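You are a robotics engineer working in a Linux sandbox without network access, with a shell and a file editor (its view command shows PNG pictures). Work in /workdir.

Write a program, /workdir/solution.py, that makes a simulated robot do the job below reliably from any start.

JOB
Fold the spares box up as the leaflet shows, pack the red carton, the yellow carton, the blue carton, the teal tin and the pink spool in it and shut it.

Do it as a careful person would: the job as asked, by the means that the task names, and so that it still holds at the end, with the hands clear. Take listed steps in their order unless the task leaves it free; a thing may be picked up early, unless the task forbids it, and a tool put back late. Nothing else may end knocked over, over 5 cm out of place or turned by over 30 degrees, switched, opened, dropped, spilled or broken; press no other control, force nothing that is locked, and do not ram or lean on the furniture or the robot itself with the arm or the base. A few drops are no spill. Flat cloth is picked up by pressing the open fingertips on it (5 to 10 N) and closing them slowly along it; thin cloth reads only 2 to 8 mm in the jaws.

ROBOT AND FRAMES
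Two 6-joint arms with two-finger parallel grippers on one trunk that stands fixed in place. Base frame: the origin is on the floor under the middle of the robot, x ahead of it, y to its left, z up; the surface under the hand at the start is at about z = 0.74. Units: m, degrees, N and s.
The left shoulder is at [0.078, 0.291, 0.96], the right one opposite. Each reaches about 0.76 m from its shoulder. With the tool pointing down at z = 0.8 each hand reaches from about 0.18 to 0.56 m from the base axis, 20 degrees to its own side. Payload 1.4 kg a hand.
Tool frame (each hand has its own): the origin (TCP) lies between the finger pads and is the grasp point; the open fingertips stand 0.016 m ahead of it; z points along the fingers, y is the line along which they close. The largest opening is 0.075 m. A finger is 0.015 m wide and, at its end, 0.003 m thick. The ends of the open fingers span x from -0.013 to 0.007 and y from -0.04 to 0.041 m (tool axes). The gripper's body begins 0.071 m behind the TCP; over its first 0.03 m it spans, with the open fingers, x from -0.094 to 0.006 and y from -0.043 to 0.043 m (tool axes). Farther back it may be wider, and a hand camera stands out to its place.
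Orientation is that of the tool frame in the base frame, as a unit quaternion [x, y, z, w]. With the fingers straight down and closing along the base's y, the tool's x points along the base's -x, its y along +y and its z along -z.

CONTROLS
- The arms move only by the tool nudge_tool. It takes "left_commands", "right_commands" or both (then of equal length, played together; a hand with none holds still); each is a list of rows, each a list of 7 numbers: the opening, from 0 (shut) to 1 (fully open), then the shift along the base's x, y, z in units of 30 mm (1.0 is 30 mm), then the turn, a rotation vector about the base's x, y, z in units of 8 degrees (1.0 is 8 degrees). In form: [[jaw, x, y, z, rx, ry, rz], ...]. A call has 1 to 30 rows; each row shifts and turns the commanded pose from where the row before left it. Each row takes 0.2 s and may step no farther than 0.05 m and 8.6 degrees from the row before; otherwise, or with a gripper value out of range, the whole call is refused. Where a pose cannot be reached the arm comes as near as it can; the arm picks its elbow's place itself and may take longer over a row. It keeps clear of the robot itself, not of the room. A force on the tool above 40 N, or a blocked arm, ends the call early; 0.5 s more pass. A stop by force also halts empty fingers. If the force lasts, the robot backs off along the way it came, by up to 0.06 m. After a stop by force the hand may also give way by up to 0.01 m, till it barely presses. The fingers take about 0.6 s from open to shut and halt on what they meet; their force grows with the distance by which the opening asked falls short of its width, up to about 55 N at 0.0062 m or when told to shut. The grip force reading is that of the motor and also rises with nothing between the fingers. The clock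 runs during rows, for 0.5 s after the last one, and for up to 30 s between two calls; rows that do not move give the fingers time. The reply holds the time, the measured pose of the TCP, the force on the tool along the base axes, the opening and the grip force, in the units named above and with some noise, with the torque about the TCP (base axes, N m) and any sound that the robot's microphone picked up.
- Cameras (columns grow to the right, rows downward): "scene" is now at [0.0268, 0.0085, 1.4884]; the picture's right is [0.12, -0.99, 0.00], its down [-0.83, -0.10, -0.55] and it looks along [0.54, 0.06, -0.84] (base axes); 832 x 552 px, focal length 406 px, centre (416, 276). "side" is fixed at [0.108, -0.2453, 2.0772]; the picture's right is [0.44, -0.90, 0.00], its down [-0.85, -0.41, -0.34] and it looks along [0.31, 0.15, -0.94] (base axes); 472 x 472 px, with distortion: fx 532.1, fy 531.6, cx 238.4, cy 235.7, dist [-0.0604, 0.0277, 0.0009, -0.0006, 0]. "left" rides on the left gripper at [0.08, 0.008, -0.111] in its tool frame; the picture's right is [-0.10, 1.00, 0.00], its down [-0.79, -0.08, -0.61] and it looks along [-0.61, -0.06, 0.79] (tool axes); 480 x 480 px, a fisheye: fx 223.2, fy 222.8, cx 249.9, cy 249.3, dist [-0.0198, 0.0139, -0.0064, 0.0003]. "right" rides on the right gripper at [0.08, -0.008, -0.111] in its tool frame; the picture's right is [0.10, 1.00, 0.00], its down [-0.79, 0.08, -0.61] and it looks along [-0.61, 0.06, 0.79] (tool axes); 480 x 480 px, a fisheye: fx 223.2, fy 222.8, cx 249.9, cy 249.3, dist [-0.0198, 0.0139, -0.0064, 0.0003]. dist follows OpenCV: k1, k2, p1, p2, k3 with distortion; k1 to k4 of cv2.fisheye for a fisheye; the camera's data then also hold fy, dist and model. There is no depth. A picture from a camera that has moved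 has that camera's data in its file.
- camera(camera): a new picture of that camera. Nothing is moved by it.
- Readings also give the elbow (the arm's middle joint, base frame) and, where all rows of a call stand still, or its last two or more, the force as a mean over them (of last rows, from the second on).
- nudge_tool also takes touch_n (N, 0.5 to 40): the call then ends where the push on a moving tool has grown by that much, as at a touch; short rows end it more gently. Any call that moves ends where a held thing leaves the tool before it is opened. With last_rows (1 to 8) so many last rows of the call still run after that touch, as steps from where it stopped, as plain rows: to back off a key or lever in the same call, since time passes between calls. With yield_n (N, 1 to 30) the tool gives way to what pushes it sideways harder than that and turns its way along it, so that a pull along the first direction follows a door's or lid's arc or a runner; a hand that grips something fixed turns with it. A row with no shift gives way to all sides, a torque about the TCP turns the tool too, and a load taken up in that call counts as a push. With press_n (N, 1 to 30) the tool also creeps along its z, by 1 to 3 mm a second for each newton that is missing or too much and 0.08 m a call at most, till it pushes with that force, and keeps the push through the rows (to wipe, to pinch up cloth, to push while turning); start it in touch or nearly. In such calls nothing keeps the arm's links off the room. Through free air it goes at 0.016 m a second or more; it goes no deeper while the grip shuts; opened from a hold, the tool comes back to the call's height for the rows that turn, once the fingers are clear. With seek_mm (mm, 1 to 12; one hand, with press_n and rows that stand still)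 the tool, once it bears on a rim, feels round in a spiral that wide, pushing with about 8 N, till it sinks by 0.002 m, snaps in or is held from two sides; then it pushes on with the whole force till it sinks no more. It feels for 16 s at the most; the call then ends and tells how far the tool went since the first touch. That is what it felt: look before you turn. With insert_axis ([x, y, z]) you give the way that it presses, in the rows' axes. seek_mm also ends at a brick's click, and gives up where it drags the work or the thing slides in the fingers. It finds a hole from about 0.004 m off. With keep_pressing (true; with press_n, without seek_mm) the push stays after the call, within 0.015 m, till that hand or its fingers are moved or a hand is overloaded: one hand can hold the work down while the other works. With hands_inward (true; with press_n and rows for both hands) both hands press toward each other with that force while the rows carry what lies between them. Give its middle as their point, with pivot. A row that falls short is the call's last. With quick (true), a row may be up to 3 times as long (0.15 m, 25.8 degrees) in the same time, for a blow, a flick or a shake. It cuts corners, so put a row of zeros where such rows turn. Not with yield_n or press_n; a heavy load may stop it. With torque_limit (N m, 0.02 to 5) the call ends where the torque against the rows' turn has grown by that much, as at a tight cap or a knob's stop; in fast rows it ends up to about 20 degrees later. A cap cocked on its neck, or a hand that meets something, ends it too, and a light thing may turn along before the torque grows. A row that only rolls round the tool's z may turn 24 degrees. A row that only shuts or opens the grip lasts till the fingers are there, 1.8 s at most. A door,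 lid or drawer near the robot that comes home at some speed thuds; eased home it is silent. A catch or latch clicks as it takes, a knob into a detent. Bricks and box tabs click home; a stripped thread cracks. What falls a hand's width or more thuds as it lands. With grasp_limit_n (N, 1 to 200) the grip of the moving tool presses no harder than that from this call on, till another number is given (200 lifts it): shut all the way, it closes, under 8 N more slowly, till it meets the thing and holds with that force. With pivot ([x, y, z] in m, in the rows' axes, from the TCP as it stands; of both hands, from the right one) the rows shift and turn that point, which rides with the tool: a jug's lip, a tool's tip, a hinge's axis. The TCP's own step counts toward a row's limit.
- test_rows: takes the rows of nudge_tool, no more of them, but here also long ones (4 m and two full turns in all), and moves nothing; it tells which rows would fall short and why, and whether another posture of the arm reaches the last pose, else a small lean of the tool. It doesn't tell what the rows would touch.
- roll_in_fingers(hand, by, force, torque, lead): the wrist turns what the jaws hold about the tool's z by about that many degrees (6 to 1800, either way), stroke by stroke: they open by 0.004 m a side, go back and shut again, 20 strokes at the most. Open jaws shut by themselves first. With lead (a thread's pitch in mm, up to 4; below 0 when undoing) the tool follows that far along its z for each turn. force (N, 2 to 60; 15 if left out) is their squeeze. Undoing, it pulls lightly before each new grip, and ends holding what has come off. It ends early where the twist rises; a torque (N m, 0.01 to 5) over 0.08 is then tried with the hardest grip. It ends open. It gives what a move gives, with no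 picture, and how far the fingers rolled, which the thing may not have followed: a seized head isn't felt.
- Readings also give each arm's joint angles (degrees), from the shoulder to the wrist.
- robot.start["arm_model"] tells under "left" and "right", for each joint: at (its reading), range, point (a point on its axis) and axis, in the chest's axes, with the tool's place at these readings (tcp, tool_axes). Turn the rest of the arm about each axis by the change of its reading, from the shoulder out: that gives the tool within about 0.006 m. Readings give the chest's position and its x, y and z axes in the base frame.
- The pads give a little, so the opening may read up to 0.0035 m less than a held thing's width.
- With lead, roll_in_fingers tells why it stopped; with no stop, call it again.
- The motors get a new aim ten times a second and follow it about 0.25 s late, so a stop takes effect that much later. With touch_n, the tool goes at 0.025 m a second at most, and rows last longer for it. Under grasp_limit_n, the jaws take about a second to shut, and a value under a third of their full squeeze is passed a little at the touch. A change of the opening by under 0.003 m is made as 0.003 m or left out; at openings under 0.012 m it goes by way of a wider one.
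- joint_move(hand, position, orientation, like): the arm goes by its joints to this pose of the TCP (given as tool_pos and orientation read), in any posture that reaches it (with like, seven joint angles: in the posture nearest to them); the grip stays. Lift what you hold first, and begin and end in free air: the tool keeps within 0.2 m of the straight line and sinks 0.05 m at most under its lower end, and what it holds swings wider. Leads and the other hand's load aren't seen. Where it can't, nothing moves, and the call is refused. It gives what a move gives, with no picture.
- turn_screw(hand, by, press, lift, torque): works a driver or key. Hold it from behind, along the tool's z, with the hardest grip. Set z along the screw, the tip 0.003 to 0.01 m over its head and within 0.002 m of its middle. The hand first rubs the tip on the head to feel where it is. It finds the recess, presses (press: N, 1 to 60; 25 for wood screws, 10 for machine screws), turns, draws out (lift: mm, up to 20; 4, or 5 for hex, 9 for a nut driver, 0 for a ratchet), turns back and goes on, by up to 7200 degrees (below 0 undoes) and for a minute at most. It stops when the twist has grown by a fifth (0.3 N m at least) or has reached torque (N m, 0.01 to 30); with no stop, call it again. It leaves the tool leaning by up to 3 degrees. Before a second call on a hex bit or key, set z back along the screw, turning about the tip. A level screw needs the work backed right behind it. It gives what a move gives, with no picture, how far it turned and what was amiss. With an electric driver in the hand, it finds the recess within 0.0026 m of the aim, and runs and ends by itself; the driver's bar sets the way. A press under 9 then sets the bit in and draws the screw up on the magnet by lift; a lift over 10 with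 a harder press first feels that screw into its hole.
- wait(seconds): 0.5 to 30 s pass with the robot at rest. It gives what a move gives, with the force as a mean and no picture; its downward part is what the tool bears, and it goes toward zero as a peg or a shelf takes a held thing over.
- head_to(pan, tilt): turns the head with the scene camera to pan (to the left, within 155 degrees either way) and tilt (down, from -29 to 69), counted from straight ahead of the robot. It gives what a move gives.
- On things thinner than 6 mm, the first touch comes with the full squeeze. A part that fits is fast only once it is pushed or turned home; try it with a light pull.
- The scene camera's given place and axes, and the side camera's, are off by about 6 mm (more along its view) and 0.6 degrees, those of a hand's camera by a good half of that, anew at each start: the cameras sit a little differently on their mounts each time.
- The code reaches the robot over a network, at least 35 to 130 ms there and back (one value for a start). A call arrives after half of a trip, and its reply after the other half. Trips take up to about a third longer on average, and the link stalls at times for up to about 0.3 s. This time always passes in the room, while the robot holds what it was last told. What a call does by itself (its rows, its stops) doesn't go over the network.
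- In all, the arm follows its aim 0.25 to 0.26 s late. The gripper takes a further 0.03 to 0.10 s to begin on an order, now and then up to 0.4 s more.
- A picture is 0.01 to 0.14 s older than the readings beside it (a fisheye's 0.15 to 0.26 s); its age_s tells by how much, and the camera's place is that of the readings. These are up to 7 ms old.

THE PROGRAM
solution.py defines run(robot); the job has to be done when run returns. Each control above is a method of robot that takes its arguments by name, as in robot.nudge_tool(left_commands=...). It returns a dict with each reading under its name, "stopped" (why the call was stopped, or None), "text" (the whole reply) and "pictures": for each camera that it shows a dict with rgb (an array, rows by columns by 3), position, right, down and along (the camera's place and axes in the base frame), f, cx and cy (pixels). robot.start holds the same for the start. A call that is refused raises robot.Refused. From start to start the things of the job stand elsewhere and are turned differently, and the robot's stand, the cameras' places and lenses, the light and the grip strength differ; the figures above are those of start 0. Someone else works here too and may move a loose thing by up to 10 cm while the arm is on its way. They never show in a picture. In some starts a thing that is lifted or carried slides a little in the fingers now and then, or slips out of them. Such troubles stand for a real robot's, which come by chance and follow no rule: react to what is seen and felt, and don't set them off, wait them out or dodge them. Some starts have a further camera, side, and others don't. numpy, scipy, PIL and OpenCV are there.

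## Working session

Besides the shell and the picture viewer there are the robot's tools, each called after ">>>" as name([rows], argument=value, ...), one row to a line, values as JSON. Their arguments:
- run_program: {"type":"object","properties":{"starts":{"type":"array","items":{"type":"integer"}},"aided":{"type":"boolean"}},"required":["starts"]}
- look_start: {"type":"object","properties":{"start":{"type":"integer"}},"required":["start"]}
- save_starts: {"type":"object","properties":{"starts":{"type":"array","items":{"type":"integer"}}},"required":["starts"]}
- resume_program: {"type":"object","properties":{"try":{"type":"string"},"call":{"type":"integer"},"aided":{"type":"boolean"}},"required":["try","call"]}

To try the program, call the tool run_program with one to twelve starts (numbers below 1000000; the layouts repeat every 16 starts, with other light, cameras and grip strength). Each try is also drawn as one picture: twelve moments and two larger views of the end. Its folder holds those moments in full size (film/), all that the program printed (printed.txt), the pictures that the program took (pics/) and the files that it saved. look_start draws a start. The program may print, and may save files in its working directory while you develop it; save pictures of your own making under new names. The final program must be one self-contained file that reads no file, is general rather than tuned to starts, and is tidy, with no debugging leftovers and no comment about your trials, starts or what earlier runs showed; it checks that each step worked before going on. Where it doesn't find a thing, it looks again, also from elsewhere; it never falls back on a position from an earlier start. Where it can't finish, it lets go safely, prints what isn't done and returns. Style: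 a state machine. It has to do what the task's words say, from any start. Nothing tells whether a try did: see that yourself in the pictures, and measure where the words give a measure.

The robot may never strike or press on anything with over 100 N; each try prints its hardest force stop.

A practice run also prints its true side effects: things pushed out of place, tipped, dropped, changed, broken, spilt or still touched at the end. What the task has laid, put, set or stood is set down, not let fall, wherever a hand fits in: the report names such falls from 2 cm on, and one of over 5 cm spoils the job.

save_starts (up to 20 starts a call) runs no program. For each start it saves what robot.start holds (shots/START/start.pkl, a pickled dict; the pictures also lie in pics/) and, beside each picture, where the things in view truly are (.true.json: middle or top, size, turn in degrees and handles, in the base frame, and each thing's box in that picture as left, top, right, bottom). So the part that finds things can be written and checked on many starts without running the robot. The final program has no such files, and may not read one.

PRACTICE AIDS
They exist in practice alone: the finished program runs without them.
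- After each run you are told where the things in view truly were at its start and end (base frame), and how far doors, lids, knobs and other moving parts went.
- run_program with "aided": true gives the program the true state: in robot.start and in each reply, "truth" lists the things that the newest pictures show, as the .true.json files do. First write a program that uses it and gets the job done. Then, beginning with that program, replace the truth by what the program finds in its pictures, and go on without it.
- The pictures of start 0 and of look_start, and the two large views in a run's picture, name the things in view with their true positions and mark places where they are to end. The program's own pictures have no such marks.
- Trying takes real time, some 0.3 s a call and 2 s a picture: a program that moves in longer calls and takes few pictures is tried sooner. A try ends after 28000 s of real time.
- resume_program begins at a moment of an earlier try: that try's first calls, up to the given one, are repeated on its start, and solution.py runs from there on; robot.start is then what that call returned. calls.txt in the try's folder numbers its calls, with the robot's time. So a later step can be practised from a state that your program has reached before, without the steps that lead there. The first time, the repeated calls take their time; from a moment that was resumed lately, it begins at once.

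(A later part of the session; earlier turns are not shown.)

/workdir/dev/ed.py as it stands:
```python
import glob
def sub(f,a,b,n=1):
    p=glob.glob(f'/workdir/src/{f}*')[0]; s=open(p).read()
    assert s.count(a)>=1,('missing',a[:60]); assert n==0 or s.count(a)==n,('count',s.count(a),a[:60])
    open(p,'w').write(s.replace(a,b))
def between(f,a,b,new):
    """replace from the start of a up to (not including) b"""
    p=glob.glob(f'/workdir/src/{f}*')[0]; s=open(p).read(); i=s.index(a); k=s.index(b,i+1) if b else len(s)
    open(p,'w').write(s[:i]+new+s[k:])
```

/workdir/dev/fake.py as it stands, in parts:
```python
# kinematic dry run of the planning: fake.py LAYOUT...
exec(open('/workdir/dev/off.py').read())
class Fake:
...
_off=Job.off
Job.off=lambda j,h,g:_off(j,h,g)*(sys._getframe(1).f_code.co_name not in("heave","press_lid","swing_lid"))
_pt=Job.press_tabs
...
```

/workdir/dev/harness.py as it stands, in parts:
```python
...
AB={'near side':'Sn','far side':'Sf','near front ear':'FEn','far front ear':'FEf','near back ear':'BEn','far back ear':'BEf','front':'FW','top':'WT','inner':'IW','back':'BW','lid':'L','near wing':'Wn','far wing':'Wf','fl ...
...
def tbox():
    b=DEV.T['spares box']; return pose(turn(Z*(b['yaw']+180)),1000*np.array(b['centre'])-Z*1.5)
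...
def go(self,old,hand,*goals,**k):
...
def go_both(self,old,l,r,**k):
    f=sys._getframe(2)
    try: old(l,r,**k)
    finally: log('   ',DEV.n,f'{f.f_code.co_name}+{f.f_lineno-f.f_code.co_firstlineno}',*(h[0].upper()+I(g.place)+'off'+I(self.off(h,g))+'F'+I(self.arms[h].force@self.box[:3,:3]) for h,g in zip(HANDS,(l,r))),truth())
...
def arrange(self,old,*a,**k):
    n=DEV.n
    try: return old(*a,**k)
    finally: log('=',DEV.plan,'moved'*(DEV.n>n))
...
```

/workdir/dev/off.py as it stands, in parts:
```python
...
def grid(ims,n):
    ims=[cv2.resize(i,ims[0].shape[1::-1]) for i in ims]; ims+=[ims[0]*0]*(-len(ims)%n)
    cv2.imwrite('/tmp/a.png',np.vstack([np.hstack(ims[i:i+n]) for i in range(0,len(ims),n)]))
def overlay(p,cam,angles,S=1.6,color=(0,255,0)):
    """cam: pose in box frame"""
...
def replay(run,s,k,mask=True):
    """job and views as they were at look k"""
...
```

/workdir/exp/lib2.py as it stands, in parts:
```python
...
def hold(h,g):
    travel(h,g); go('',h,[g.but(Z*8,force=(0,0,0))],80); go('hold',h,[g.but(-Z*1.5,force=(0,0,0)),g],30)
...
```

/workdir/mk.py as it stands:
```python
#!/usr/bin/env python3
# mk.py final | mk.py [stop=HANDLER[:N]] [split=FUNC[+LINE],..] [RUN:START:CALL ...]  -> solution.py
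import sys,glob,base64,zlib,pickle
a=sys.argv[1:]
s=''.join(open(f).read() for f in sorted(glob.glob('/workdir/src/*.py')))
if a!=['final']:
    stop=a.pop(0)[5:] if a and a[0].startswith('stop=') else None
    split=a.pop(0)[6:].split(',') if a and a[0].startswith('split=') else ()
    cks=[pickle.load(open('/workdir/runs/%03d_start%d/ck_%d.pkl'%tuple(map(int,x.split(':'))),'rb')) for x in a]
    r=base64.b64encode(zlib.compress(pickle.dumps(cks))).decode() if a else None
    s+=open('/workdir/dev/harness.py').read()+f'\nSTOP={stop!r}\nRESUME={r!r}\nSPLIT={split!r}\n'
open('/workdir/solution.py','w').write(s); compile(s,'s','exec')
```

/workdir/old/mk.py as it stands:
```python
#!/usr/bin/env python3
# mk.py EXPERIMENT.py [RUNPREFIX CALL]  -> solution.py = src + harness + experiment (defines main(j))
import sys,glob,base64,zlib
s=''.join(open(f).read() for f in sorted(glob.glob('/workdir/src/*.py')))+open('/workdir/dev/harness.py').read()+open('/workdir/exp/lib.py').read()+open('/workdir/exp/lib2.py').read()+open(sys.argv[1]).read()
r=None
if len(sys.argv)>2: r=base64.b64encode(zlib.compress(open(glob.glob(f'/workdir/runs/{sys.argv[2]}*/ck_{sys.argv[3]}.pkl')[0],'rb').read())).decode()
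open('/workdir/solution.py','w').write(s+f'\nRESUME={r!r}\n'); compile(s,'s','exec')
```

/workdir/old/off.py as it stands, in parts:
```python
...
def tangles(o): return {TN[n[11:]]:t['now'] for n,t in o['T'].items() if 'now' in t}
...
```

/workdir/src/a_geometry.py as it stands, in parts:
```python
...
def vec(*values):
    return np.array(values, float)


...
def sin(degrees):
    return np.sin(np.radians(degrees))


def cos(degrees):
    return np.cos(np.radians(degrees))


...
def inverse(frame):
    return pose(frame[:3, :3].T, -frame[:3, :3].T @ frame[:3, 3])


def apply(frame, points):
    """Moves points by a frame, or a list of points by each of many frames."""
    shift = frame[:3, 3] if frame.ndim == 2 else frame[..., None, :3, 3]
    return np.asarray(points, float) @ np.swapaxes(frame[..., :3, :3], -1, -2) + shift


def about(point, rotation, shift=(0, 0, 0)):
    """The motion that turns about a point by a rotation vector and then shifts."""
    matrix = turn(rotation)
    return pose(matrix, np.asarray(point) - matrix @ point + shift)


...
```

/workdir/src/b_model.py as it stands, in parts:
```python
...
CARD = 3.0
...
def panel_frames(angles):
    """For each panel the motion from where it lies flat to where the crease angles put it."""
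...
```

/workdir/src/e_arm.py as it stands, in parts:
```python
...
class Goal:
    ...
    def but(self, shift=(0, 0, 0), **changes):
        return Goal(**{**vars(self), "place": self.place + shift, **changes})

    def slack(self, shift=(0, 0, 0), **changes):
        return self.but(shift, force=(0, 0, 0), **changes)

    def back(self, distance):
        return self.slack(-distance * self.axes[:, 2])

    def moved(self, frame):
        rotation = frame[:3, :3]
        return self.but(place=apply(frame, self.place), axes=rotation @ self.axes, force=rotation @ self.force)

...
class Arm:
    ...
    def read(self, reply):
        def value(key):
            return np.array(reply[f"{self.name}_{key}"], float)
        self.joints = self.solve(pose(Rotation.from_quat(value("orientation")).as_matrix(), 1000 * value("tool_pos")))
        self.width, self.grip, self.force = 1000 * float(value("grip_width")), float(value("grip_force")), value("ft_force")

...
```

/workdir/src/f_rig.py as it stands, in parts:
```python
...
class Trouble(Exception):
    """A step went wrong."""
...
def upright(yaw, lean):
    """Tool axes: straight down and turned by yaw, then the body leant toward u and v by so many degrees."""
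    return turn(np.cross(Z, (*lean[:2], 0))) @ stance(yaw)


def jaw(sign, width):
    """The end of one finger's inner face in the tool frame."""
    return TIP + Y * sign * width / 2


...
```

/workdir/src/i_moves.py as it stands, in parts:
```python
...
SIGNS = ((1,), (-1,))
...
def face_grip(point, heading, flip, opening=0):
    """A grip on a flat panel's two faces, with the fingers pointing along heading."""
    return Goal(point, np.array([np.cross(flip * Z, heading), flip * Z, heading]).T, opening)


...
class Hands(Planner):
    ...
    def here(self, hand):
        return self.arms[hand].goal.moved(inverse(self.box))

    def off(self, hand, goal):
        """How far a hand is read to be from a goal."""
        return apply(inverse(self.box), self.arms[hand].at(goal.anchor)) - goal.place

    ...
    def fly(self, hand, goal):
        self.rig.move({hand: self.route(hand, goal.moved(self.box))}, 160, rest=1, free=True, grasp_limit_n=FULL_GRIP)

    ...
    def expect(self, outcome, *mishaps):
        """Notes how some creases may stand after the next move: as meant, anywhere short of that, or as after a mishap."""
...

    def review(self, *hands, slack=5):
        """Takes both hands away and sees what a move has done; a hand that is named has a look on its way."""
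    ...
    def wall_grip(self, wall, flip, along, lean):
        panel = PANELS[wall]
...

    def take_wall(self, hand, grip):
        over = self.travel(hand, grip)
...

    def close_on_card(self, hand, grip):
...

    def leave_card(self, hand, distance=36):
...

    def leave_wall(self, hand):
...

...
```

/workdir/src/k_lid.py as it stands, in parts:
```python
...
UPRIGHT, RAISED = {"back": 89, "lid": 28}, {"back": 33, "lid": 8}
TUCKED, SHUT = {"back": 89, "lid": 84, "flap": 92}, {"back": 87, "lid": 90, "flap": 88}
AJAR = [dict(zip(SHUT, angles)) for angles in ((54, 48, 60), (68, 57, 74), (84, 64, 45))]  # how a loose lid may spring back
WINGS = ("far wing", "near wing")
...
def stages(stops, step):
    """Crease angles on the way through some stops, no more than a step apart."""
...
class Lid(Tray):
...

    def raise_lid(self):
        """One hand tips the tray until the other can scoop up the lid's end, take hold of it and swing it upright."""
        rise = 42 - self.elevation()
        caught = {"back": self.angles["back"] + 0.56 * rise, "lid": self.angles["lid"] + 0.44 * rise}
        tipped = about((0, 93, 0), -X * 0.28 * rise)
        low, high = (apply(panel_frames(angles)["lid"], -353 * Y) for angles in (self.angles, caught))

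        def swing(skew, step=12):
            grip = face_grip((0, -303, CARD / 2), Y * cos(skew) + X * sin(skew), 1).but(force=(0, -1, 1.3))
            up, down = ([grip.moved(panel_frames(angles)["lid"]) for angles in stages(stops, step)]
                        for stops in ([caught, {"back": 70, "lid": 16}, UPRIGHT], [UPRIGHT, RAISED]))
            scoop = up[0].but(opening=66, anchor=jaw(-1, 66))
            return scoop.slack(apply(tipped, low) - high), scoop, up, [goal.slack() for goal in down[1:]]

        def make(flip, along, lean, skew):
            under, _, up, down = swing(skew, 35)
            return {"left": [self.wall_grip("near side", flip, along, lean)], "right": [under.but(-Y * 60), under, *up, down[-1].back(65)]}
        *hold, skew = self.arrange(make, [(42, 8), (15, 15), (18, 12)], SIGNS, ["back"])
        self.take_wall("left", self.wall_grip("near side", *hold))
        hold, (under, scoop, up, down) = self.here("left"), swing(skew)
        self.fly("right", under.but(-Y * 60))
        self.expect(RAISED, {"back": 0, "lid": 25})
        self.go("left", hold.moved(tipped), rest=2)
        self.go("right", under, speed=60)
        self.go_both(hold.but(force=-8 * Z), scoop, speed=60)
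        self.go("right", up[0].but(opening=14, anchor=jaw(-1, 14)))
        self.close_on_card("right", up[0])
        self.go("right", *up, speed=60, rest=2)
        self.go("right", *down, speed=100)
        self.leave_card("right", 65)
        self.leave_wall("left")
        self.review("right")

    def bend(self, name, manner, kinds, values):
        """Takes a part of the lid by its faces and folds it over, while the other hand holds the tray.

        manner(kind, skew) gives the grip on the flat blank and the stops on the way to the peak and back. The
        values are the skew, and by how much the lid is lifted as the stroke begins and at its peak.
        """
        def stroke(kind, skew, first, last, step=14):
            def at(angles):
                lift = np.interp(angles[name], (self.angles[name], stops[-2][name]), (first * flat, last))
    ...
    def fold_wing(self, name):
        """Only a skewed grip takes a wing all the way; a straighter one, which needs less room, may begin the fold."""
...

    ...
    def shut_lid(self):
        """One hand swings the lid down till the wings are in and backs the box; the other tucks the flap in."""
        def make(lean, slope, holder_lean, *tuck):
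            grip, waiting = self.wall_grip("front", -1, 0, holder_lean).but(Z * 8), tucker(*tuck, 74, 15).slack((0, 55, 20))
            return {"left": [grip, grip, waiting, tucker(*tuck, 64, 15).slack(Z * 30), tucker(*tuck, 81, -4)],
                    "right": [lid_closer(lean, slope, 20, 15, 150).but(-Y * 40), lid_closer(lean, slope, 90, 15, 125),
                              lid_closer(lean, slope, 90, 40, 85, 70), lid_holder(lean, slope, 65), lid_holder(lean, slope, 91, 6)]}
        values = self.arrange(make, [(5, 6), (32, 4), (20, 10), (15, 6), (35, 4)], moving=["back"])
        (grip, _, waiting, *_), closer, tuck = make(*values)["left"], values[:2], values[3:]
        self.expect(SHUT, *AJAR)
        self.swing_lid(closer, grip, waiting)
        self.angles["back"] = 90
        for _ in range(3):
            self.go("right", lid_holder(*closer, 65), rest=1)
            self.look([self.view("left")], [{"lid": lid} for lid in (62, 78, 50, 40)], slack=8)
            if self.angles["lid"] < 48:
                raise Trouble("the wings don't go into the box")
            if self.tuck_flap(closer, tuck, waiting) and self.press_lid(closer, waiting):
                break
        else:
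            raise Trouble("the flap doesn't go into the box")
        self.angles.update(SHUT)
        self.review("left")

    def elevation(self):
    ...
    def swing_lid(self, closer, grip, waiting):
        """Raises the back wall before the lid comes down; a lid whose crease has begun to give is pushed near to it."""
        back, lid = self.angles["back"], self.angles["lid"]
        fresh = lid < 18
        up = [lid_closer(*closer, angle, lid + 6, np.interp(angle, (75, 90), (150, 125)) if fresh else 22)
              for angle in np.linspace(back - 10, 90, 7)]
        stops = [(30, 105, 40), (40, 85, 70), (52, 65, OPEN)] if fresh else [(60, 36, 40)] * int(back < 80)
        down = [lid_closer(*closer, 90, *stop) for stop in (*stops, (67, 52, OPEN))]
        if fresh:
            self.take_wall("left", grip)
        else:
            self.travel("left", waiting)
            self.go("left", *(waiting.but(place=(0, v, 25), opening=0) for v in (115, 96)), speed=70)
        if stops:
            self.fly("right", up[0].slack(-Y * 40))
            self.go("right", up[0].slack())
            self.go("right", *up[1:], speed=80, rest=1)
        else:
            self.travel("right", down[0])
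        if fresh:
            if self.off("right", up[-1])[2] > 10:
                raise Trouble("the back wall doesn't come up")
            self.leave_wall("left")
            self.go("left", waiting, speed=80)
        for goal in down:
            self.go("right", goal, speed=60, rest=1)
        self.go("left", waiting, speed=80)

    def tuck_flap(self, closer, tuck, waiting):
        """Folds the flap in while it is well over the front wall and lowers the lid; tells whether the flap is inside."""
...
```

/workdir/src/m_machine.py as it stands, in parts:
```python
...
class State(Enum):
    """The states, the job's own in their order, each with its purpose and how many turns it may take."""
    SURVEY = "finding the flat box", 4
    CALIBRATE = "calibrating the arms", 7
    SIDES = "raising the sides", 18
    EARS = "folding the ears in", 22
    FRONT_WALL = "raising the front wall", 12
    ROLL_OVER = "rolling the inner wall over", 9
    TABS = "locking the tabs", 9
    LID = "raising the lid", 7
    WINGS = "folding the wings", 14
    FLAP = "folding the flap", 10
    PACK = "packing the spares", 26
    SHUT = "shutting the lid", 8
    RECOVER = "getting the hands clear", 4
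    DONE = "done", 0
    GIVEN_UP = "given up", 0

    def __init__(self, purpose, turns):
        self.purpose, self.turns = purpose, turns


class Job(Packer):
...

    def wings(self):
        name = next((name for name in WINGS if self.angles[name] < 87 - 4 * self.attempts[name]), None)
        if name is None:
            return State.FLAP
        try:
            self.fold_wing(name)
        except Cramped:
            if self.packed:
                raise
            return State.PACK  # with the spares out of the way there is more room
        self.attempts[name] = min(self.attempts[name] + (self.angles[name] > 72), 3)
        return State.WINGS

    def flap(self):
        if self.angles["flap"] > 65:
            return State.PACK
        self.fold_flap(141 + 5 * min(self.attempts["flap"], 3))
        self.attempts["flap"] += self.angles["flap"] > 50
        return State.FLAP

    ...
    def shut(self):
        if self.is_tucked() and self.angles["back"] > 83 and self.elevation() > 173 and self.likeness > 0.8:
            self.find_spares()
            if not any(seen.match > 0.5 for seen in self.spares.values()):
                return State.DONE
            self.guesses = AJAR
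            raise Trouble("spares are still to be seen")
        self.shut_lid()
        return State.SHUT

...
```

```bash
cd /workdir && for r in 81:1 82:5 82:22 82:0 82:3 81:4 82:13; do echo -n "$r "; ./sh1 ${r%:*} ${r#*:} lid 1 60 | grep "rai23\|clo1 R\|rai27" | sed 's/^[0-9]* [a-z0-9]* R\[[^]]*\] //;s/box=.*//;s/[BF]E[nf]=[0-9]* *//g;s/Sn=[0-9]* *//' | tr '\n' '|'; echo; done; ./sh1 82 13 lid 1 6; ./sh1 82 13 lid 2 40 | tail -7;  ./sh1 82 13 lid 5 40 | tail -11
```

```text
81:1 off[-1 -1 -1] F[-1 -1 0] w2.3 g34 |off[10 -12 1] F[1 -3 -1] w65.8 g1 |off[5 -1 4] F[0 0 1] w2.3 g33 |off[2 3 3] F[0 -2 1] w2.3 g33 Fl=-2 L=66 BW=53 |
82:5 off[-1 0 -1] F[1 0 0] w2.2 g37 |off[2 -4 0] F[1 -3 -1] w66.4 |off[1 1 3] F[-1 0 1] w2.4 g37 Fl=3|off[0 6 7] F[-2 -1 2] w2.4 g37 Fl=-1 L=39 BW=79|
82:22 off[-2 0 -1] F[1 -2 0] w2.2 g36 |off[1 -2 -1] F[2 -4 -1] w65.6 |off[1 2 4] F[1 0 0] w2.4 g36 Fl=2 |off[0 5 6] F[-2 -1 1] w2.4 g36 L=25 BW=90|
82:0 off[2 -4 -1] F[2 -1 -1] w66.0 |off[1 1 4] F[-1 -1 1] w2.5 g34 |off[-2 3 1] F[-2 -1 0] w2.5 g34 L=26 BW=90|
82:3 off[-3 0 -1] F[0 0 0] w2.2 g50 |off[3 -3 -1] F[1 -1 0] w66.2 |off[1 2 4] F[0 1 0] w2.2 g50 Fl=2|off[0 5 8] F[-1 -1 2] w2.2 g50 L=30 BW=86 |
81:4 off[1 -3 -2] F[2 -3 -2] w65.0 |off[-1 1 4] F[0 1 0] w2.5 g36 |off[-1 4 2] F[2 0 2] w2.5 g36 L=26 BW=91|
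82:13 off[-3 0 0] F[-1 0 0] w2.2 g52 |off[7 -10 -2] F[1 -3 0] w66.0 |off[10 -7 5] F[2 -2 1] w2.2 g52 Fl=4 L=31 BW=9|off[3 3 1] F[0 -2 -1] w2.2 g52 Fl=-3 L=85 BW=36 |
@ 348 lid t=843
351 look 40 130 0.83 d[0 -1 0] err[-1 2 0] 
352 tak3 R[-102 0 22] off[-1 0 0] F[0 0 0] w40.0 
353 clo1 R[-102 0 22] off[-3 0 0] F[-1 0 0] w2.2 g52 box=[429 -173 15]
355 lea1 R[-100 1 22] off[2 0 0] F[-1 -1 -2] w36.0 box=[437 -271 -31]
359 look 41 204 0.91 d[1 2 0] err[0 2 0] 
392 clo1 R[0 -261 115] off[1 3 6] F[0 1 0] w2.2 g52 Fl=-1 L=35 BW=7
394 rai27 R[0 -19 195] off[3 -6 -2] F[-1 -3 -2] w2.5 g52 Fl=-2 L=53 BEn=88 Sn=90 box=[446 -258 -29] tilt2
395 rai28 R[0 -255 135] off[1 0 -3] F[-3 4 0] w2.2 g52 Fl=-1 L=24 BEn=86 BW=19 Sn=91 box=[445 -259 -29] tilt1
396 lea2 R[0 -255 135] off[0 0 -3] F[0 1 0] w24.2 L=27 box=[445 -258 -29] tilt1
397 lea3 R[-22 -301 175] off[0 -1 -1] F[-1 2 0] w24.2 L=28
398 lea1 L[-102 43 22] off[0 -1 -1] F[0 0 0] w36.3 L=30 WT=86 box=[446 -257 -30]
# 403 look 45 220 0.81 d[1 2 0] err[0 2 0] BW 19(19) L 29(30)
@ 448 lid t=1150
= raise_lid back 4.7/1 [1 43 44 23] at [462 -236 -29]  
451 look 50 198 0.92 d[0 0 0] err[0 2 0] 
452 tak3 L[-102 43 22] off[-1 -2 -4] F[-1 1 2] w39.7 
453 clo1 L[-102 43 22] off[-1 -1 -6] F[-1 -1 0] w2.2 g52 
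456 rai22 L[-102 42 20] off[-2 -1 -1] F[-2 1 1] w2.2 g52 L=42 BW=13 Sn=90 box=[463 -239 -29] tilt1
457 rai23 R[0 -243 135] off[-1 0 0] F[1 -1 0] w66.0 L=44 BW=24
458 rai24 L[-102 43 22]off[-2 3 -8]F[-6 1 9] R[0 -259 125]off[0 2 3]F[-1 0 -1] L=41 BW=23 box=[463 -238 -29]
459 rai25 R[0 -259 125] off[-1 3 3] F[-2 3 -1] w13.9 L=40
460 clo1 R[0 -259 125] off[0 2 4] F[0 1 -1] w0.0 g6 
# TROUBLE the right hand hasn't closed on the card close_on_card<raise_lid
```

```bash
cd /workdir && cat > /tmp/v.py <<'EOF'
exec(open('/workdir/dev/off.py').read())
ims=[]
for k in (84,85):
    j,V,L=replay(82,13,k,False); print(L['n'],{AB[n]:round(a) for n,a in tangles().items()},[AB[n] for n in L['cur']])
    for p,c in V: ims.append(overlay(p,inverse(tbox())@c,None,1.4))
grid(ims,2)
EOF
python3 /tmp/v.py; grep -n "wing" src/b_model.py; grep -h "Wf=\|Wn=\|Sf=" runs/082_start13/log.txt | tail -8 | sed 's/ off.* w[0-9.]* g[0-9]*//' | cut -c1-120
```

```text
746 {'Fl': 73, 'Wn': 79, 'L': 45, 'BEn': 89, 'Wf': 85, 'BW': 86, 'BEf': 89, 'Sn': 90, 'WT': 83, 'IW': 96, 'FW': 90, 'FEf': 90, 'Sf': 89, 'FEn': 90} ['BW', 'WT', 'Fl', 'BEf', 'BEn', 'IW', 'FW', 'L', 'FEf']
756 {'Fl': 73, 'Wn': 79, 'L': 41, 'BEn': 88, 'Wf': 85, 'BW': 52, 'BEf': 87, 'Sn': 90, 'WT': 83, 'IW': 96, 'FW': 90, 'FEf': 90, 'Sf': 89, 'FEn': 90} ['FEn', 'WT', 'FW', 'IW', 'FEf']
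45:        panels[name + " wing"] = Panel(
    496 bend+30 R[93 -147 160] Fl=-6 L=41 BEn=87 Wf=98 BW=31 Sn=91 box=[424 -151 -49] tilt1
    497 leave_card+2 R[93 -147 160] L=40 BEn=86 Wf=85 BW=25
    529 bend+29 R[-69 -173 151] Fl=-24 Wn=159 L=42 BW=25 Sn=90 box=[443 -114 -38]
    530 bend+30 R[-93 -149 160] Fl=-9 Wn=98 L=41 BW=29
    531 leave_card+2 R[-93 -149 160] Wn=86 L=40 BW=26
    707 rise+5 R[-4 -87 133] Wn=80 BW=55
    728 rise+5 R[-6 -90 89] Wn=79 BW=58
# END 872 t=2139 cpu 303 SHUT Fl=73 Wn=78 L=41 BEn=88 Wf=85 BW=53 BEf=87 Sn=90 WT=81 IW=98 FW=90 FEf=90 Sf=89 FEn=90 box
```

View /tmp/a.png

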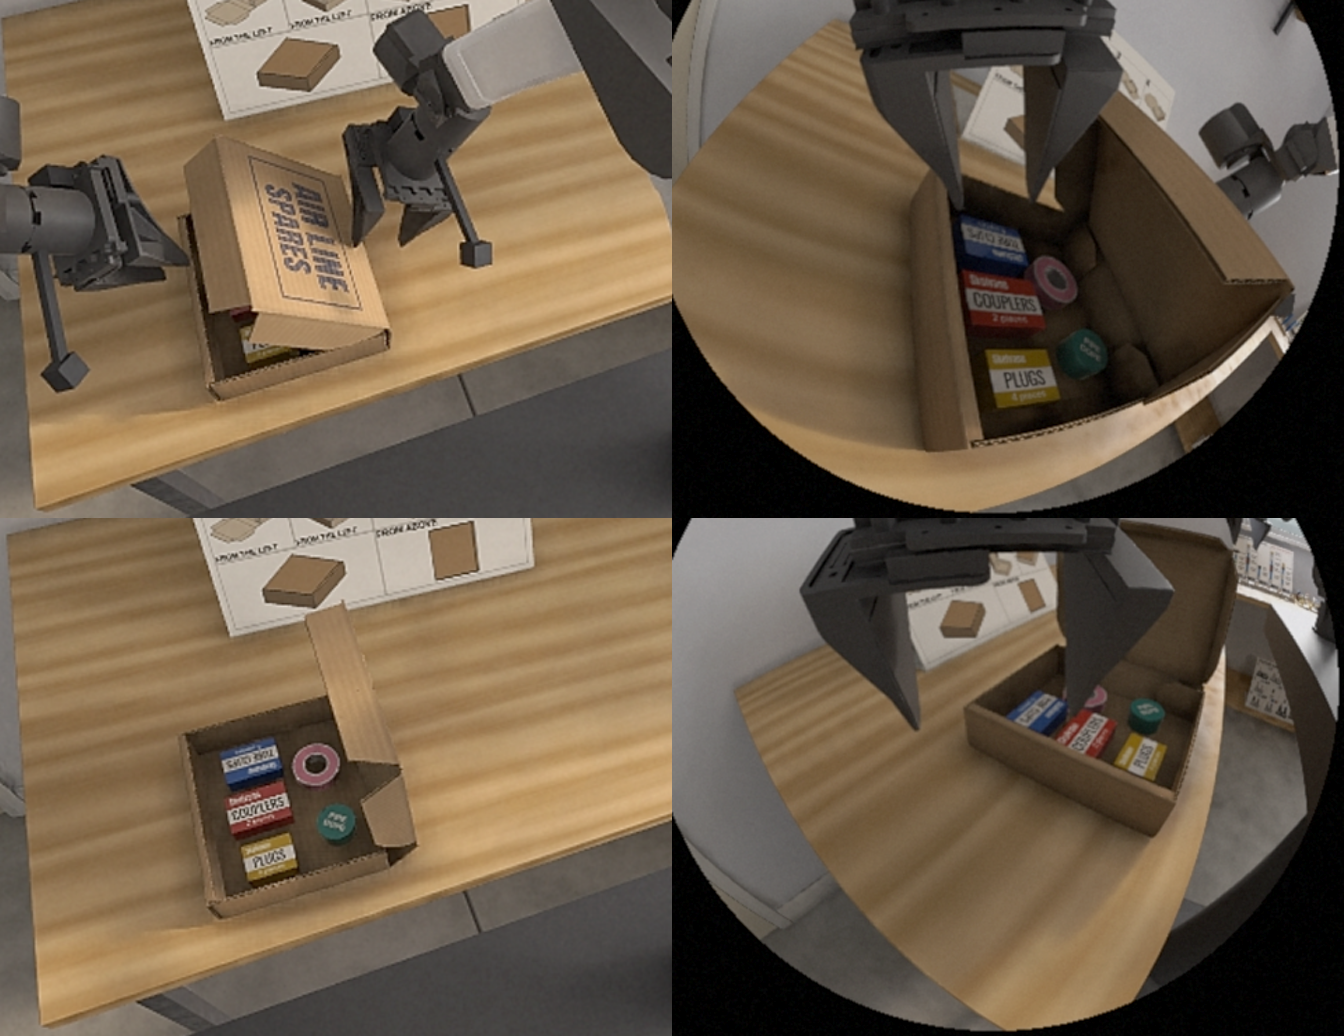

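```bash
cd /workdir && for d in runs/08[12]_*; do awk '/= raise_lid/&&!a{a=$0} /raise_lid\+2[23] R/&&!b{b=$0} /raise_lid\+2[34] L.*R/&&!c{c=$0} /raise_lid\+2[67] R\[0 -19/&&!e{e=$0} END{if(a){sub(/.*back [0-9.\/]* /,"",a); match(b,/off\[[^]]*\]/); b=substr(b,RSTART,RLENGTH); sub(/.*R\[[^]]*\]/,"",c); sub(/F\[[^]]*\]/,"",c); sub(/box.*/,"",c); sub(/.* g[0-9]* /,"",e); sub(/box.*\]/,"",e); print a,b,c,"|",e}}' $d/log.txt | sed 's/  */ /g;s/moved//;s/[BF]E[nf]=[0-9]* *//g;s/S[nf]=[0-9]* *//g;s/Fl=[-0-9]* *//g'; done | sort -k4 -n; sed -n 25,56p src/b_model.py
```

```text
[1 43 46 17] at [348 -82 1] {'lthings': 2, 'a0': 2}  off[1 -4 -1] off[0 1 1] L=13 BW=27 | L=26 BW=91 
[1 43 45 18] at [356 -40 11] {'lthings': 2, 'a0': 2}  off[-3 -3 -3] off[-3 1 -2] L=20 BW=21 | L=28 BW=89 
[1 43 45 18] at [416 -222 -22] {'lthings': 2}  off[1 -5 -2] off[0 1 2] L=14 BW=26 | L=25 BW=90 
[1 43 46 18] at [427 -271 -30] {'lthings': 2, 'a1': 2}  off[2 -4 0] off[0 0 2] L=14 BW=25 | L=39 BW=79
[1 43 44 19] at [437 -269 -31]  off[7 -10 -2] off[11 -11 3] L=24 BW=15 | L=85 BW=36 
[1 43 45 20] at [450 -220 -24] {'lthings': 2}  off[1 -4 -2] off[0 1 0] L=14 BW=25 | L=25 BW=90 
[1 43 46 20] at [356 -22 16] {'lthings': 2, 'a1': 2}  off[1 -3 -2] off[0 1 2] L=13 BW=27 | L=26 BW=91
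[-1 49 -18 21] at [422 -198 -24] {'lthings': 3, 'a1': 2}  off[1 -3 -1] off[0 1 1] L=13 BW=27 | L=26 BW=91 
[1 43 45 21] at [433 -215 -27] {'lthings': 2}  off[3 -3 -1] off[1 2 3] L=13 BW=27 | L=26 BW=90 
[1 43 45 21] at [452 -256 -31] {'lthings': 2, 'a1': 2}  off[1 -4 -1] off[0 1 0] L=13 BW=26 | L=24 BW=91
[1 43 44 22] at [440 -233 -29]  off[3 -3 -1] off[1 1 2] L=14 BW=25 | L=30 BW=86 
[1 43 45 22] at [422 -199 -24] {'lthings': 2}  off[1 -2 -1] off[1 1 3] L=13 BW=27 | L=25 BW=90
[1 43 43 23] at [439 -214 -26]  off[3 -3 -2] off[1 1 0] L=13 BW=26 | L=25 BW=91 
[1 43 45 23] at [443 -231 -30] {'lthings': 2, 'a1': 2}  off[2 -4 0] off[1 1 2] L=13 BW=26 | L=25 BW=91 
[1 43 46 24] at [454 -192 -23] {'lthings': 2, 'rbody': 2, 'a1': 2}  off[1 -2 1] off[0 2 2] L=13 BW=26 | L=25 BW=90 
[1 43 48 26] at [430 -124 3] {'lthings': 3, 'a0': 2} off[2 -4 -1] off[1 1 0] L=13 BW=27 | L=26 BW=90
[1 43 48 27] at [389 -169 -2] {'lthings': 3, 'a0': 2, 'a1': 4} off[1 -3 -4] off[0 2 -1] L=13 BW=27 | L=26 BW=90 
[1 43 46 30] at [451 -157 -21] {'lthings': 2}  off[10 -12 1] off[16 -9 8] L=24 BW=15 | L=66 BW=53 
[1 43 44 31] at [476 -178 -26] {'rbody': 3}  off[-1 -2 -1] off[1 0 1] L=14 | L=24 BW=91 tilt1
[1 43 46 31] at [448 -148 -20] {'lthings': 2}  off[3 -5 0] off[2 0 4] L=13 BW=27 | L=24 BW=90
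    panels = {
        "floor": strip(None, -91.5, 91.5, 101.5, 101.5, "----"),
        "front": strip("floor", 91.5, 140.5, 103, 103, "ce-e"),
        "top": strip("front", 140.5, 147.5, 99, 99, "c---"),
        "inner": strip("top", 147.5, 195, 98, 98, "ceee"),
        "back": strip("floor", -91.5, -140.6, 103, 103, "ce-e"),
        "lid": strip("back", -140.6, -313.5, 97, 97, "c---"),
        "flap": strip("lid", -313.5, -353, 93, 80, "ceee"),
    }
    for name, s in (("near", -1), ("far", 1)):
        def mirrored(*corners):
            return [(s * u, v) for u, v in corners]
        panels[name + " side"] = Panel(
            "floor", (s * 101.5, 0), (s, 0), mirrored((101.5, -88.5), (101.5, 88.5), (150.4, 88.5), (150.4, -88.5)), "c-e-")
        panels[name + " front ear"] = Panel(
            name + " side", (0, 88.5), (0, 1),
            mirrored((104.5, 88.5), (148.7, 88.5), (148.7, 128), (139, 148), (104.5, 148)), "ceeee")
        panels[name + " back ear"] = Panel(
            name + " side", (0, -88.5), (0, -1),
            mirrored((104.5, -88.5), (148.7, -88.5), (148.7, -125), (138, -143.7), (104.5, -143.7)), "ceeee")
        panels[name + " wing"] = Panel(
            "lid", (s * 97, 0), (s, 0),
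            mirrored((97, -305), (97, -145), (111, -149), (122, -162), (137, -189), (137, -290)), "c-eeee")
    return panels


PANELS = cut_blank()
NAMES = list(PANELS)


def panel_frames(angles):
    """For each panel the motion from where it lies flat to where the crease angles put it."""
```

```bash
cd /workdir && cat > /tmp/e5.py <<'EOF'
exec(open('/workdir/dev/ed.py').read())
between('k_','    def raise_lid','    def bend','''    def raise_lid(self):
        """One hand tips the tray until the other can scoop up the lid's end, take hold of it and swing it upright.

        The lid is kept under a slight pull: pushed along, it would buckle at its own crease.
        """
        slope, rise = self.elevation(), max(42 - self.elevation(), 0)
        caught = {"back": self.angles["back"] + 0.65 * rise, "lid": self.angles["lid"] + 0.35 * rise}
        tipped, run_up = about((0, 93, 0), -X * 0.28 * rise), 60 * vec(0, -cos(slope), sin(slope))
        low, high = (apply(panel_frames(angles)["lid"], -353 * Y) for angles in (self.angles, caught))

        def swing(skew, step=12, short=0):
            grip = face_grip((0, -317 - short, CARD / 2), Y * cos(skew) + X * sin(skew), 1).but(force=(0, -1.5, 1.3))
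            up, down = ([grip.moved(panel_frames(angles)["lid"]) for angles in stages(stops, step)]
                        for stops in ([caught, {"back": 70, "lid": 16}, UPRIGHT], [UPRIGHT, RAISED]))
            scoop = up[0].but(opening=66, anchor=jaw(-1, np.interp(rise, (0, 15), (30, 66))))
            return scoop.slack(apply(tipped, low) - high), scoop, up, [goal.slack() for goal in down[1:]]

        def make(flip, along, lean, skew):
            under, _, up, down = swing(skew, 35)
            return {"left": [self.wall_grip("near side", flip, along, lean)], "right": [under.but(run_up), under, *up, down[-1].back(55)]}
        *hold, skew = self.arrange(make, [(42, 8), (15, 15), (18, 12)], SIGNS, ["back"])
        self.take_wall("left", self.wall_grip("near side", *hold))
        hold, (under, scoop, up, _) = self.here("left"), swing(skew)
        self.fly("right", under.but(run_up))
        self.expect(RAISED, {"back": 0, "lid": 25})
        self.go("left", hold.moved(tipped), rest=2)
        self.go("right", under, speed=60)
        self.go_both(hold.but(force=-8 * Z), scoop, speed=60)
        self.go("right", up[0].but(opening=14, anchor=jaw(-1, 14)))
        *_, up, down = swing(skew, short=max(-self.off("right", up[0]) @ panel_frames(caught)["lid"][:3, 1] - 2, 0))
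        self.close_on_card("right", up[0])
        self.go("right", *up, speed=60, rest=2)
        self.go("right", *down, speed=100)
        self.leave_card("right", 55)
        self.leave_wall("left")
        self.review("right")

''')
sub('k_','self.expect(SHUT, *AJAR)','self.expect({**SHUT, **{name: self.angles[name] for name in WINGS}}, *AJAR)')
sub('k_','fresh = lid < 18','fresh = back < 40')
sub('k_','a lid whose crease has begun to give is pushed near to it.','a lid that has been down before is pushed near its crease.')
sub('k_','''            self.go("right", goal, speed=60, rest=1)
''','''            self.go("right", goal, speed=60, rest=1)
            if self.off("right", goal)[1] < -14:
                raise Trouble("the wings don't go into the box")
''')
between('m_','    def wings','    def flap','''    def splayed_wing(self):
        """A wing that stands out too far; the more folds of it have fallen short, the less is asked."""
        return next((name for name in WINGS if self.angles[name] < np.clip(87 - 4 * self.attempts[name], 75, 83)), None)

    def wings(self):
        name = self.splayed_wing()
        if name is None:
            return State.FLAP
        try:
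            self.fold_wing(name)
        except Cramped:
            if self.packed:
                raise
            return State.PACK  # with the spares out of the way there is more room
        self.attempts[name] += 72 < self.angles[name] < 83
        return State.WINGS

''')
sub('m_','''        self.shut_lid()
''','''        if self.splayed_wing():
            return State.WINGS
        self.shut_lid()
''')
sub('m_','wings", 14','wings", 18'); sub('m_','flap", 10','flap", 12'); sub('m_','spares", 26','spares", 30'); sub('m_','shutting the lid", 8','shutting the lid", 10')
EOF
python3 /tmp/e5.py; sed -i 's/"swing_lid")/"swing_lid","raise_lid")/' dev/fake.py; grep -h "^@.* lid" runs/081_start1/log.txt runs/082_start5/log.txt runs/082_start13/log.txt | head -5; sed -n '/^def run/,$p' dev/harness.py; ls runs/082_start14 | grep ck_ | tr '\n' ' '; ./mk.py stop=inner_wall:2,lid:2 split=roll_over 82:14:366 82:14:400 81:3:340 82:13:348
```

```text
@ 517 lid t=1216
@ 551 lid t=1319
@ 575 lid t=1387
@ 414 lid t=995
@ 447 lid t=1107
def run(robot):
    def unlike(s): return sum(np.abs(np.subtract(t['centre'],s['T'][t['name']].get('centre',t['centre']))).sum() for t in robot.start['truth'] if t['name'] in s['T'] and 'centre' in t) if 'truth' in robot.start else abs(s.get('t',0)-robot.start.get('time_s',0))
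    j=DEV.job=restore(min(pickle.loads(zlib.decompress(base64.b64decode(RESUME))),key=unlike),robot) if RESUME else Job(robot)
    try: j.run()
    except Halt: pass
    except Exception as e: log('# CRASH',' < '.join(f'{f.name}:{f.lineno}' for f in traceback.extract_tb(e.__traceback__)[:0:-1]),repr(e))
    log('# END',DEV.n,'t=%.0f'%DEV.t,'cpu %.0f'%time.process_time(),j.stage.name,truth(True))
    pickle.dump(DEV.looks,open('looks.pkl','wb')); pickle.dump(DEV.calls,open('calls.pkl','wb'))
ck_0.pkl ck_104.pkl ck_173.pkl ck_204.pkl ck_225.pkl ck_257.pkl ck_279.pkl ck_299.pkl ck_31.pkl ck_320.pkl ck_366.pkl ck_4.pkl ck_400.pkl ck_446.pkl ck_457.pkl ck_496.pkl ck_523.pkl ck_550.pkl ck_57.pkl ck_577.pkl ck_604.pkl 
```

>>> resume_program(try="082_start14", call=366, aided=true)

```text
start 14: the program ran to its end; ended at 948 s after 43 calls; force stops 0; side effects: none; picture: runs/083_start14/film.png
truly, at the start (base frame, m): spares box middle [0.348, -0.234, 0.741], turned 179.0 degrees; red carton middle [0.229, 0.063, 0.751], turned -99.0 degrees; spares box inside top [0.348, -0.235, 0.743], turned 179.0 degrees; yellow carton middle [0.339, 0.069, 0.751], turned -97.0 degrees; blue carton middle [0.427, 0.086, 0.751], turned -105.0 degrees; teal tin middle [0.272, 0.161, 0.751], turned -117.0 degrees; pink spool middle [0.36, 0.175, 0.748], turned -87.0 degrees; spares box right front ear middle [0.225, -0.113, 0.741], turned to -0.0 degrees (shut 90.0, open 0.0); spares box inner wall middle [0.353, -0.062, 0.741], turned to 0.0 degrees (shut 90.0, open 0.0); spares box wall top middle [0.352, -0.09, 0.741], turned to -0.0 degrees (shut 90.0, open 0.0); spares box front wall middle [0.351, -0.117, 0.741], turned to -0.0 degrees (shut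 90.0, open 0.0); spares box right side middle [0.222, -0.23, 0.741], turned to 0.0 degrees (shut 90.0, open 0.0); spares box left front ear middle [0.477, -0.119, 0.741], turned to -0.0 degrees (shut 90.0, open 0.0); spares box right back ear middle [0.219, -0.346, 0.741], turned to 0.0 degrees (shut 90.0, open 0.0); spares box left side middle [0.474, -0.237, 0.741], turned to 0.0 degrees (shut 90.0, open 0.0); spares box back wall middle [0.345, -0.35, 0.741], turned to -0.0 degrees (shut 90.0, open 0.0)
truly, at the end (base frame, m): spares box middle [0.409, -0.19, 0.742], turned 180.0 degrees; red carton middle [0.229, 0.063, 0.751], turned -99.0 degrees; spares box inside top [0.409, -0.191, 0.743], turned 180.0 degrees; yellow carton middle [0.339, 0.069, 0.751], turned -97.0 degrees; blue carton middle [0.427, 0.086, 0.751], turned -105.0 degrees; teal tin middle [0.272, 0.161, 0.751], turned -117.0 degrees; pink spool middle [0.36, 0.175, 0.748], turned -87.0 degrees; spares box right lid wing middle [0.292, -0.42, 0.742], turned to 0.0 degrees (shut 90.0, open 0.0); spares box lid flap middle [0.408, -0.524, 0.742], turned to 0.0 degrees (shut 90.0, open 0.0); spares box lid middle [0.408, -0.417, 0.741], turned to 0.0 degrees (shut 90.0, open 0.0); spares box right back ear middle [0.335, -0.28, 0.766], turned to 85.4 degrees (shut 90.0, open 0.0); spares box back wall middle [0.408, -0.306, 0.741], turned to -0.0 degrees (shut 90.0, open 0.0); spares box left lid wing middle [0.524, -0.421, 0.742], turned to 0.0 degrees (shut 90.0, open 0.0); spares box left back ear middle [0.482, -0.281, 0.766], turned to 85.0 degrees (shut 90.0, open 0.0); spares box right side middle [0.307, -0.19, 0.766], turned to 90.2 degrees (shut 90.0, open 0.0)
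truly, parts that move: spares box right front ear turns from 90 (shut) to 0 (open) degrees: -0 at the start, -78.9 to 153.7 on the way, 89.6 at the end; spares box inner wall turns from 90 (shut) to 0 (open) degrees: 0 at the start, 0 to 110.1 on the way, 99.3 at the end; spares box wall top turns from 90 (shut) to 0 (open) degrees: -0 at the start, -0.3 to 97.1 on the way, 79.8 at the end; spares box front wall turns from 90 (shut) to 0 (open) degrees: -0 at the start, -4.7 to 92.8 on the way, 89.5 at the end; spares box right side turns from 90 (shut) to 0 (open) degrees: 0 at the start, 0 to 161.3 on the way, 90.2 at the end; spares box left front ear turns from 90 (shut) to 0 (open) degrees: -0 at the start, -77.6 to 144 on the way, 89.6 at the end; spares box right back ear turns from 90 (shut) to 0 (open) degrees: 0 at the start, -78.9 to 159.6 on the way, 85.4 at the end; spares box left side turns from 90 (shut) to 0 (open) degrees: 0 at the start, 0 to 160.9 on the way, 90.2 at the end
```

>>> resume_program(try="082_start14", call=400, aided=true)

```text
start 14: the program ran to its end; ended at 1082 s after 59 calls; force stops 1, the hardest at 40 N; side effects: none; picture: runs/084_start14/film.png
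truly, at the start (base frame, m): spares box middle [0.348, -0.234, 0.741], turned 179.0 degrees; red carton middle [0.229, 0.063, 0.751], turned -99.0 degrees; spares box inside top [0.348, -0.235, 0.743], turned 179.0 degrees; yellow carton middle [0.339, 0.069, 0.751], turned -97.0 degrees; blue carton middle [0.427, 0.086, 0.751], turned -105.0 degrees; teal tin middle [0.272, 0.161, 0.751], turned -117.0 degrees; pink spool middle [0.36, 0.175, 0.748], turned -87.0 degrees; spares box right front ear middle [0.225, -0.113, 0.741], turned to -0.0 degrees (shut 90.0, open 0.0); spares box inner wall middle [0.353, -0.062, 0.741], turned to 0.0 degrees (shut 90.0, open 0.0); spares box wall top middle [0.352, -0.09, 0.741], turned to -0.0 degrees (shut 90.0, open 0.0); spares box front wall middle [0.351, -0.117, 0.741], turned to -0.0 degrees (shut 90.0, open 0.0); spares box right side middle [0.222, -0.23, 0.741], turned to 0.0 degrees (shut 90.0, open 0.0); spares box left front ear middle [0.477, -0.119, 0.741], turned to -0.0 degrees (shut 90.0, open 0.0); spares box right back ear middle [0.219, -0.346, 0.741], turned to 0.0 degrees (shut 90.0, open 0.0); spares box left side middle [0.474, -0.237, 0.741], turned to 0.0 degrees (shut 90.0, open 0.0); spares box back wall middle [0.345, -0.35, 0.741], turned to -0.0 degrees (shut 90.0, open 0.0)
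truly, at the end (base frame, m): spares box middle [0.424, -0.137, 0.742], turned 174.0 degrees; red carton middle [0.229, 0.063, 0.751], turned -99.0 degrees; spares box inside top [0.424, -0.139, 0.743], turned 174.0 degrees; yellow carton middle [0.339, 0.069, 0.751], turned -97.0 degrees; blue carton middle [0.427, 0.086, 0.751], turned -105.0 degrees; teal tin middle [0.272, 0.161, 0.751], turned -117.0 degrees; pink spool middle [0.36, 0.175, 0.748], turned -87.0 degrees; spares box lid flap middle [0.39, -0.47, 0.742], turned to 0.3 degrees (shut 90.0, open 0.0); spares box right lid wing middle [0.285, -0.355, 0.742], turned to 0.4 degrees (shut 90.0, open 0.0); spares box lid middle [0.401, -0.364, 0.742], turned to -0.0 degrees (shut 90.0, open 0.0); spares box left lid wing middle [0.516, -0.379, 0.742], turned to 0.1 degrees (shut 90.0, open 0.0); spares box right back ear middle [0.34, -0.22, 0.767], turned to 85.0 degrees (shut 90.0, open 0.0); spares box back wall middle [0.412, -0.253, 0.742], turned to 0.0 degrees (shut 90.0, open 0.0)
truly, parts that move: spares box right front ear turns from 90 (shut) to 0 (open) degrees: -0 at the start, -0 to 102.5 on the way, 85.4 at the end; spares box inner wall turns from 90 (shut) to 0 (open) degrees: 0 at the start, 0 to 124.5 on the way, 31.5 at the end; spares box wall top turns from 90 (shut) to 0 (open) degrees: -0 at the start, -1.1 to 60.4 on the way, 16.4 at the end; spares box front wall turns from 90 (shut) to 0 (open) degrees: -0 at the start, -0 to 91 on the way, 51.1 at the end; spares box right side turns from 90 (shut) to 0 (open) degrees: 0 at the start, 0 to 89.6 on the way, 87.7 at the end; spares box left front ear turns from 90 (shut) to 0 (open) degrees: -0 at the start, -0 to 102.4 on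 the way, 85 at the end; spares box right back ear turns from 90 (shut) to 0 (open) degrees: 0 at the start, 0 to 85.6 on the way, 85 at the end; spares box left side turns from 90 (shut) to 0 (open) degrees: 0 at the start, 0 to 88 on the way, 87.1 at the end
```

>>> resume_program(try="082_start13", call=348, aided=true)

```text
start 13: the program ran to its end; ended at 941 s after 34 calls; force stops 0; side effects: none; picture: runs/085_start13/film.png
truly, at the start (base frame, m): spares box middle [0.452, -0.198, 0.741], turned 168.0 degrees; red carton middle [0.317, 0.13, 0.751], turned -77.0 degrees; spares box inside top [0.451, -0.2, 0.743], turned 168.0 degrees; yellow carton middle [0.456, 0.123, 0.751], turned -89.0 degrees; blue carton middle [0.563, 0.09, 0.751], turned -109.0 degrees; teal tin middle [0.412, 0.198, 0.751], turned -73.0 degrees; pink spool middle [0.49, 0.212, 0.748], turned -100.0 degrees; spares box right front ear middle [0.353, -0.057, 0.741], turned to -0.0 degrees (shut 90.0, open 0.0); spares box right side middle [0.328, -0.172, 0.741], turned to 0.0 degrees (shut 90.0, open 0.0); spares box front wall middle [0.476, -0.084, 0.741], turned to -0.0 degrees (shut 90.0, open 0.0); spares box wall top middle [0.482, -0.057, 0.741], turned to -0.0 degrees (shut 90.0, open 0.0); spares box right back ear middle [0.305, -0.285, 0.741], turned to 0.0 degrees (shut 90.0, open 0.0); spares box inner wall middle [0.487, -0.03, 0.741], turned to 0.0 degrees (shut 90.0, open 0.0); spares box back wall middle [0.428, -0.312, 0.741], turned to -0.0 degrees (shut 90.0, open 0.0); spares box left front ear middle [0.599, -0.109, 0.741], turned to -0.0 degrees (shut 90.0, open 0.0); spares box left side middle [0.575, -0.224, 0.741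], turned to 0.0 degrees (shut 90.0, open 0.0)
truly, at the end (base frame, m): spares box middle [0.441, -0.216, 0.741], turned 156.0 degrees; red carton middle [0.317, 0.13, 0.751], turned -77.0 degrees; spares box inside top [0.441, -0.218, 0.743], turned 156.0 degrees; yellow carton middle [0.456, 0.123, 0.751], turned -89.0 degrees; blue carton middle [0.563, 0.09, 0.751], turned -109.0 degrees; teal tin middle [0.412, 0.198, 0.751], turned -73.0 degrees; pink spool middle [0.49, 0.212, 0.748], turned -100.0 degrees; spares box lid flap middle [0.324, -0.476, 0.885], turned to 1.3 degrees (shut 90.0, open 0.0); spares box right lid wing middle [0.251, -0.355, 0.82], turned to 0.1 degrees (shut 90.0, open 0.0); spares box lid middle [0.358, -0.401, 0.818], turned to 13.2 degrees (shut 90.0, open 0.0); spares box left lid wing middle [0.462, -0.451, 0.82], turned to 0.0 degrees (shut 90.0, open 0.0); spares box back wall middle [0.394, -0.32, 0.752], turned to 25.9 degrees (shut 90.0, open 0.0); spares box right back ear middle [0.337, -0.267, 0.765], turned to 86.8 degrees (shut 90.0, open 0.0); spares box left back ear middle [0.472, -0.329, 0.766], turned to 85.3 degrees (shut 90.0, open 0.0)
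truly, parts that move: spares box right front ear turns from 90 (shut) to 0 (open) degrees: -0 at the start, -78.9 to 155.2 on the way, 89.6 at the end; spares box right side turns from 90 (shut) to 0 (open) degrees: 0 at the start, 0 to 161.3 on the way, 91.3 at the end; spares box front wall turns from 90 (shut) to 0 (open) degrees: -0 at the start, -1.8 to 90.6 on the way, 89.4 at the end; spares box wall top turns from 90 (shut) to 0 (open) degrees: -0 at the start, -0.3 to 97.1 on the way, 85.2 at the end; spares box right back ear turns from 90 (shut) to 0 (open) degrees: 0 at the start, -78.9 to 162 on the way, 86.8 at the end; spares box inner wall turns from 90 (shut) to 0 (open) degrees: 0 at the start, 0 to 110.4 on the way, 94 at the end; spares box back wall turns from 90 (shut) to 0 (open) degrees: -0 at the start, -0.4 to 25.9 on the way, 25.9 at the end; spares box left front ear turns from 90 (shut) to 0 (open) degrees: -0 at the start, -44.8 to 151.3 on the way, 89.6 at the end
```

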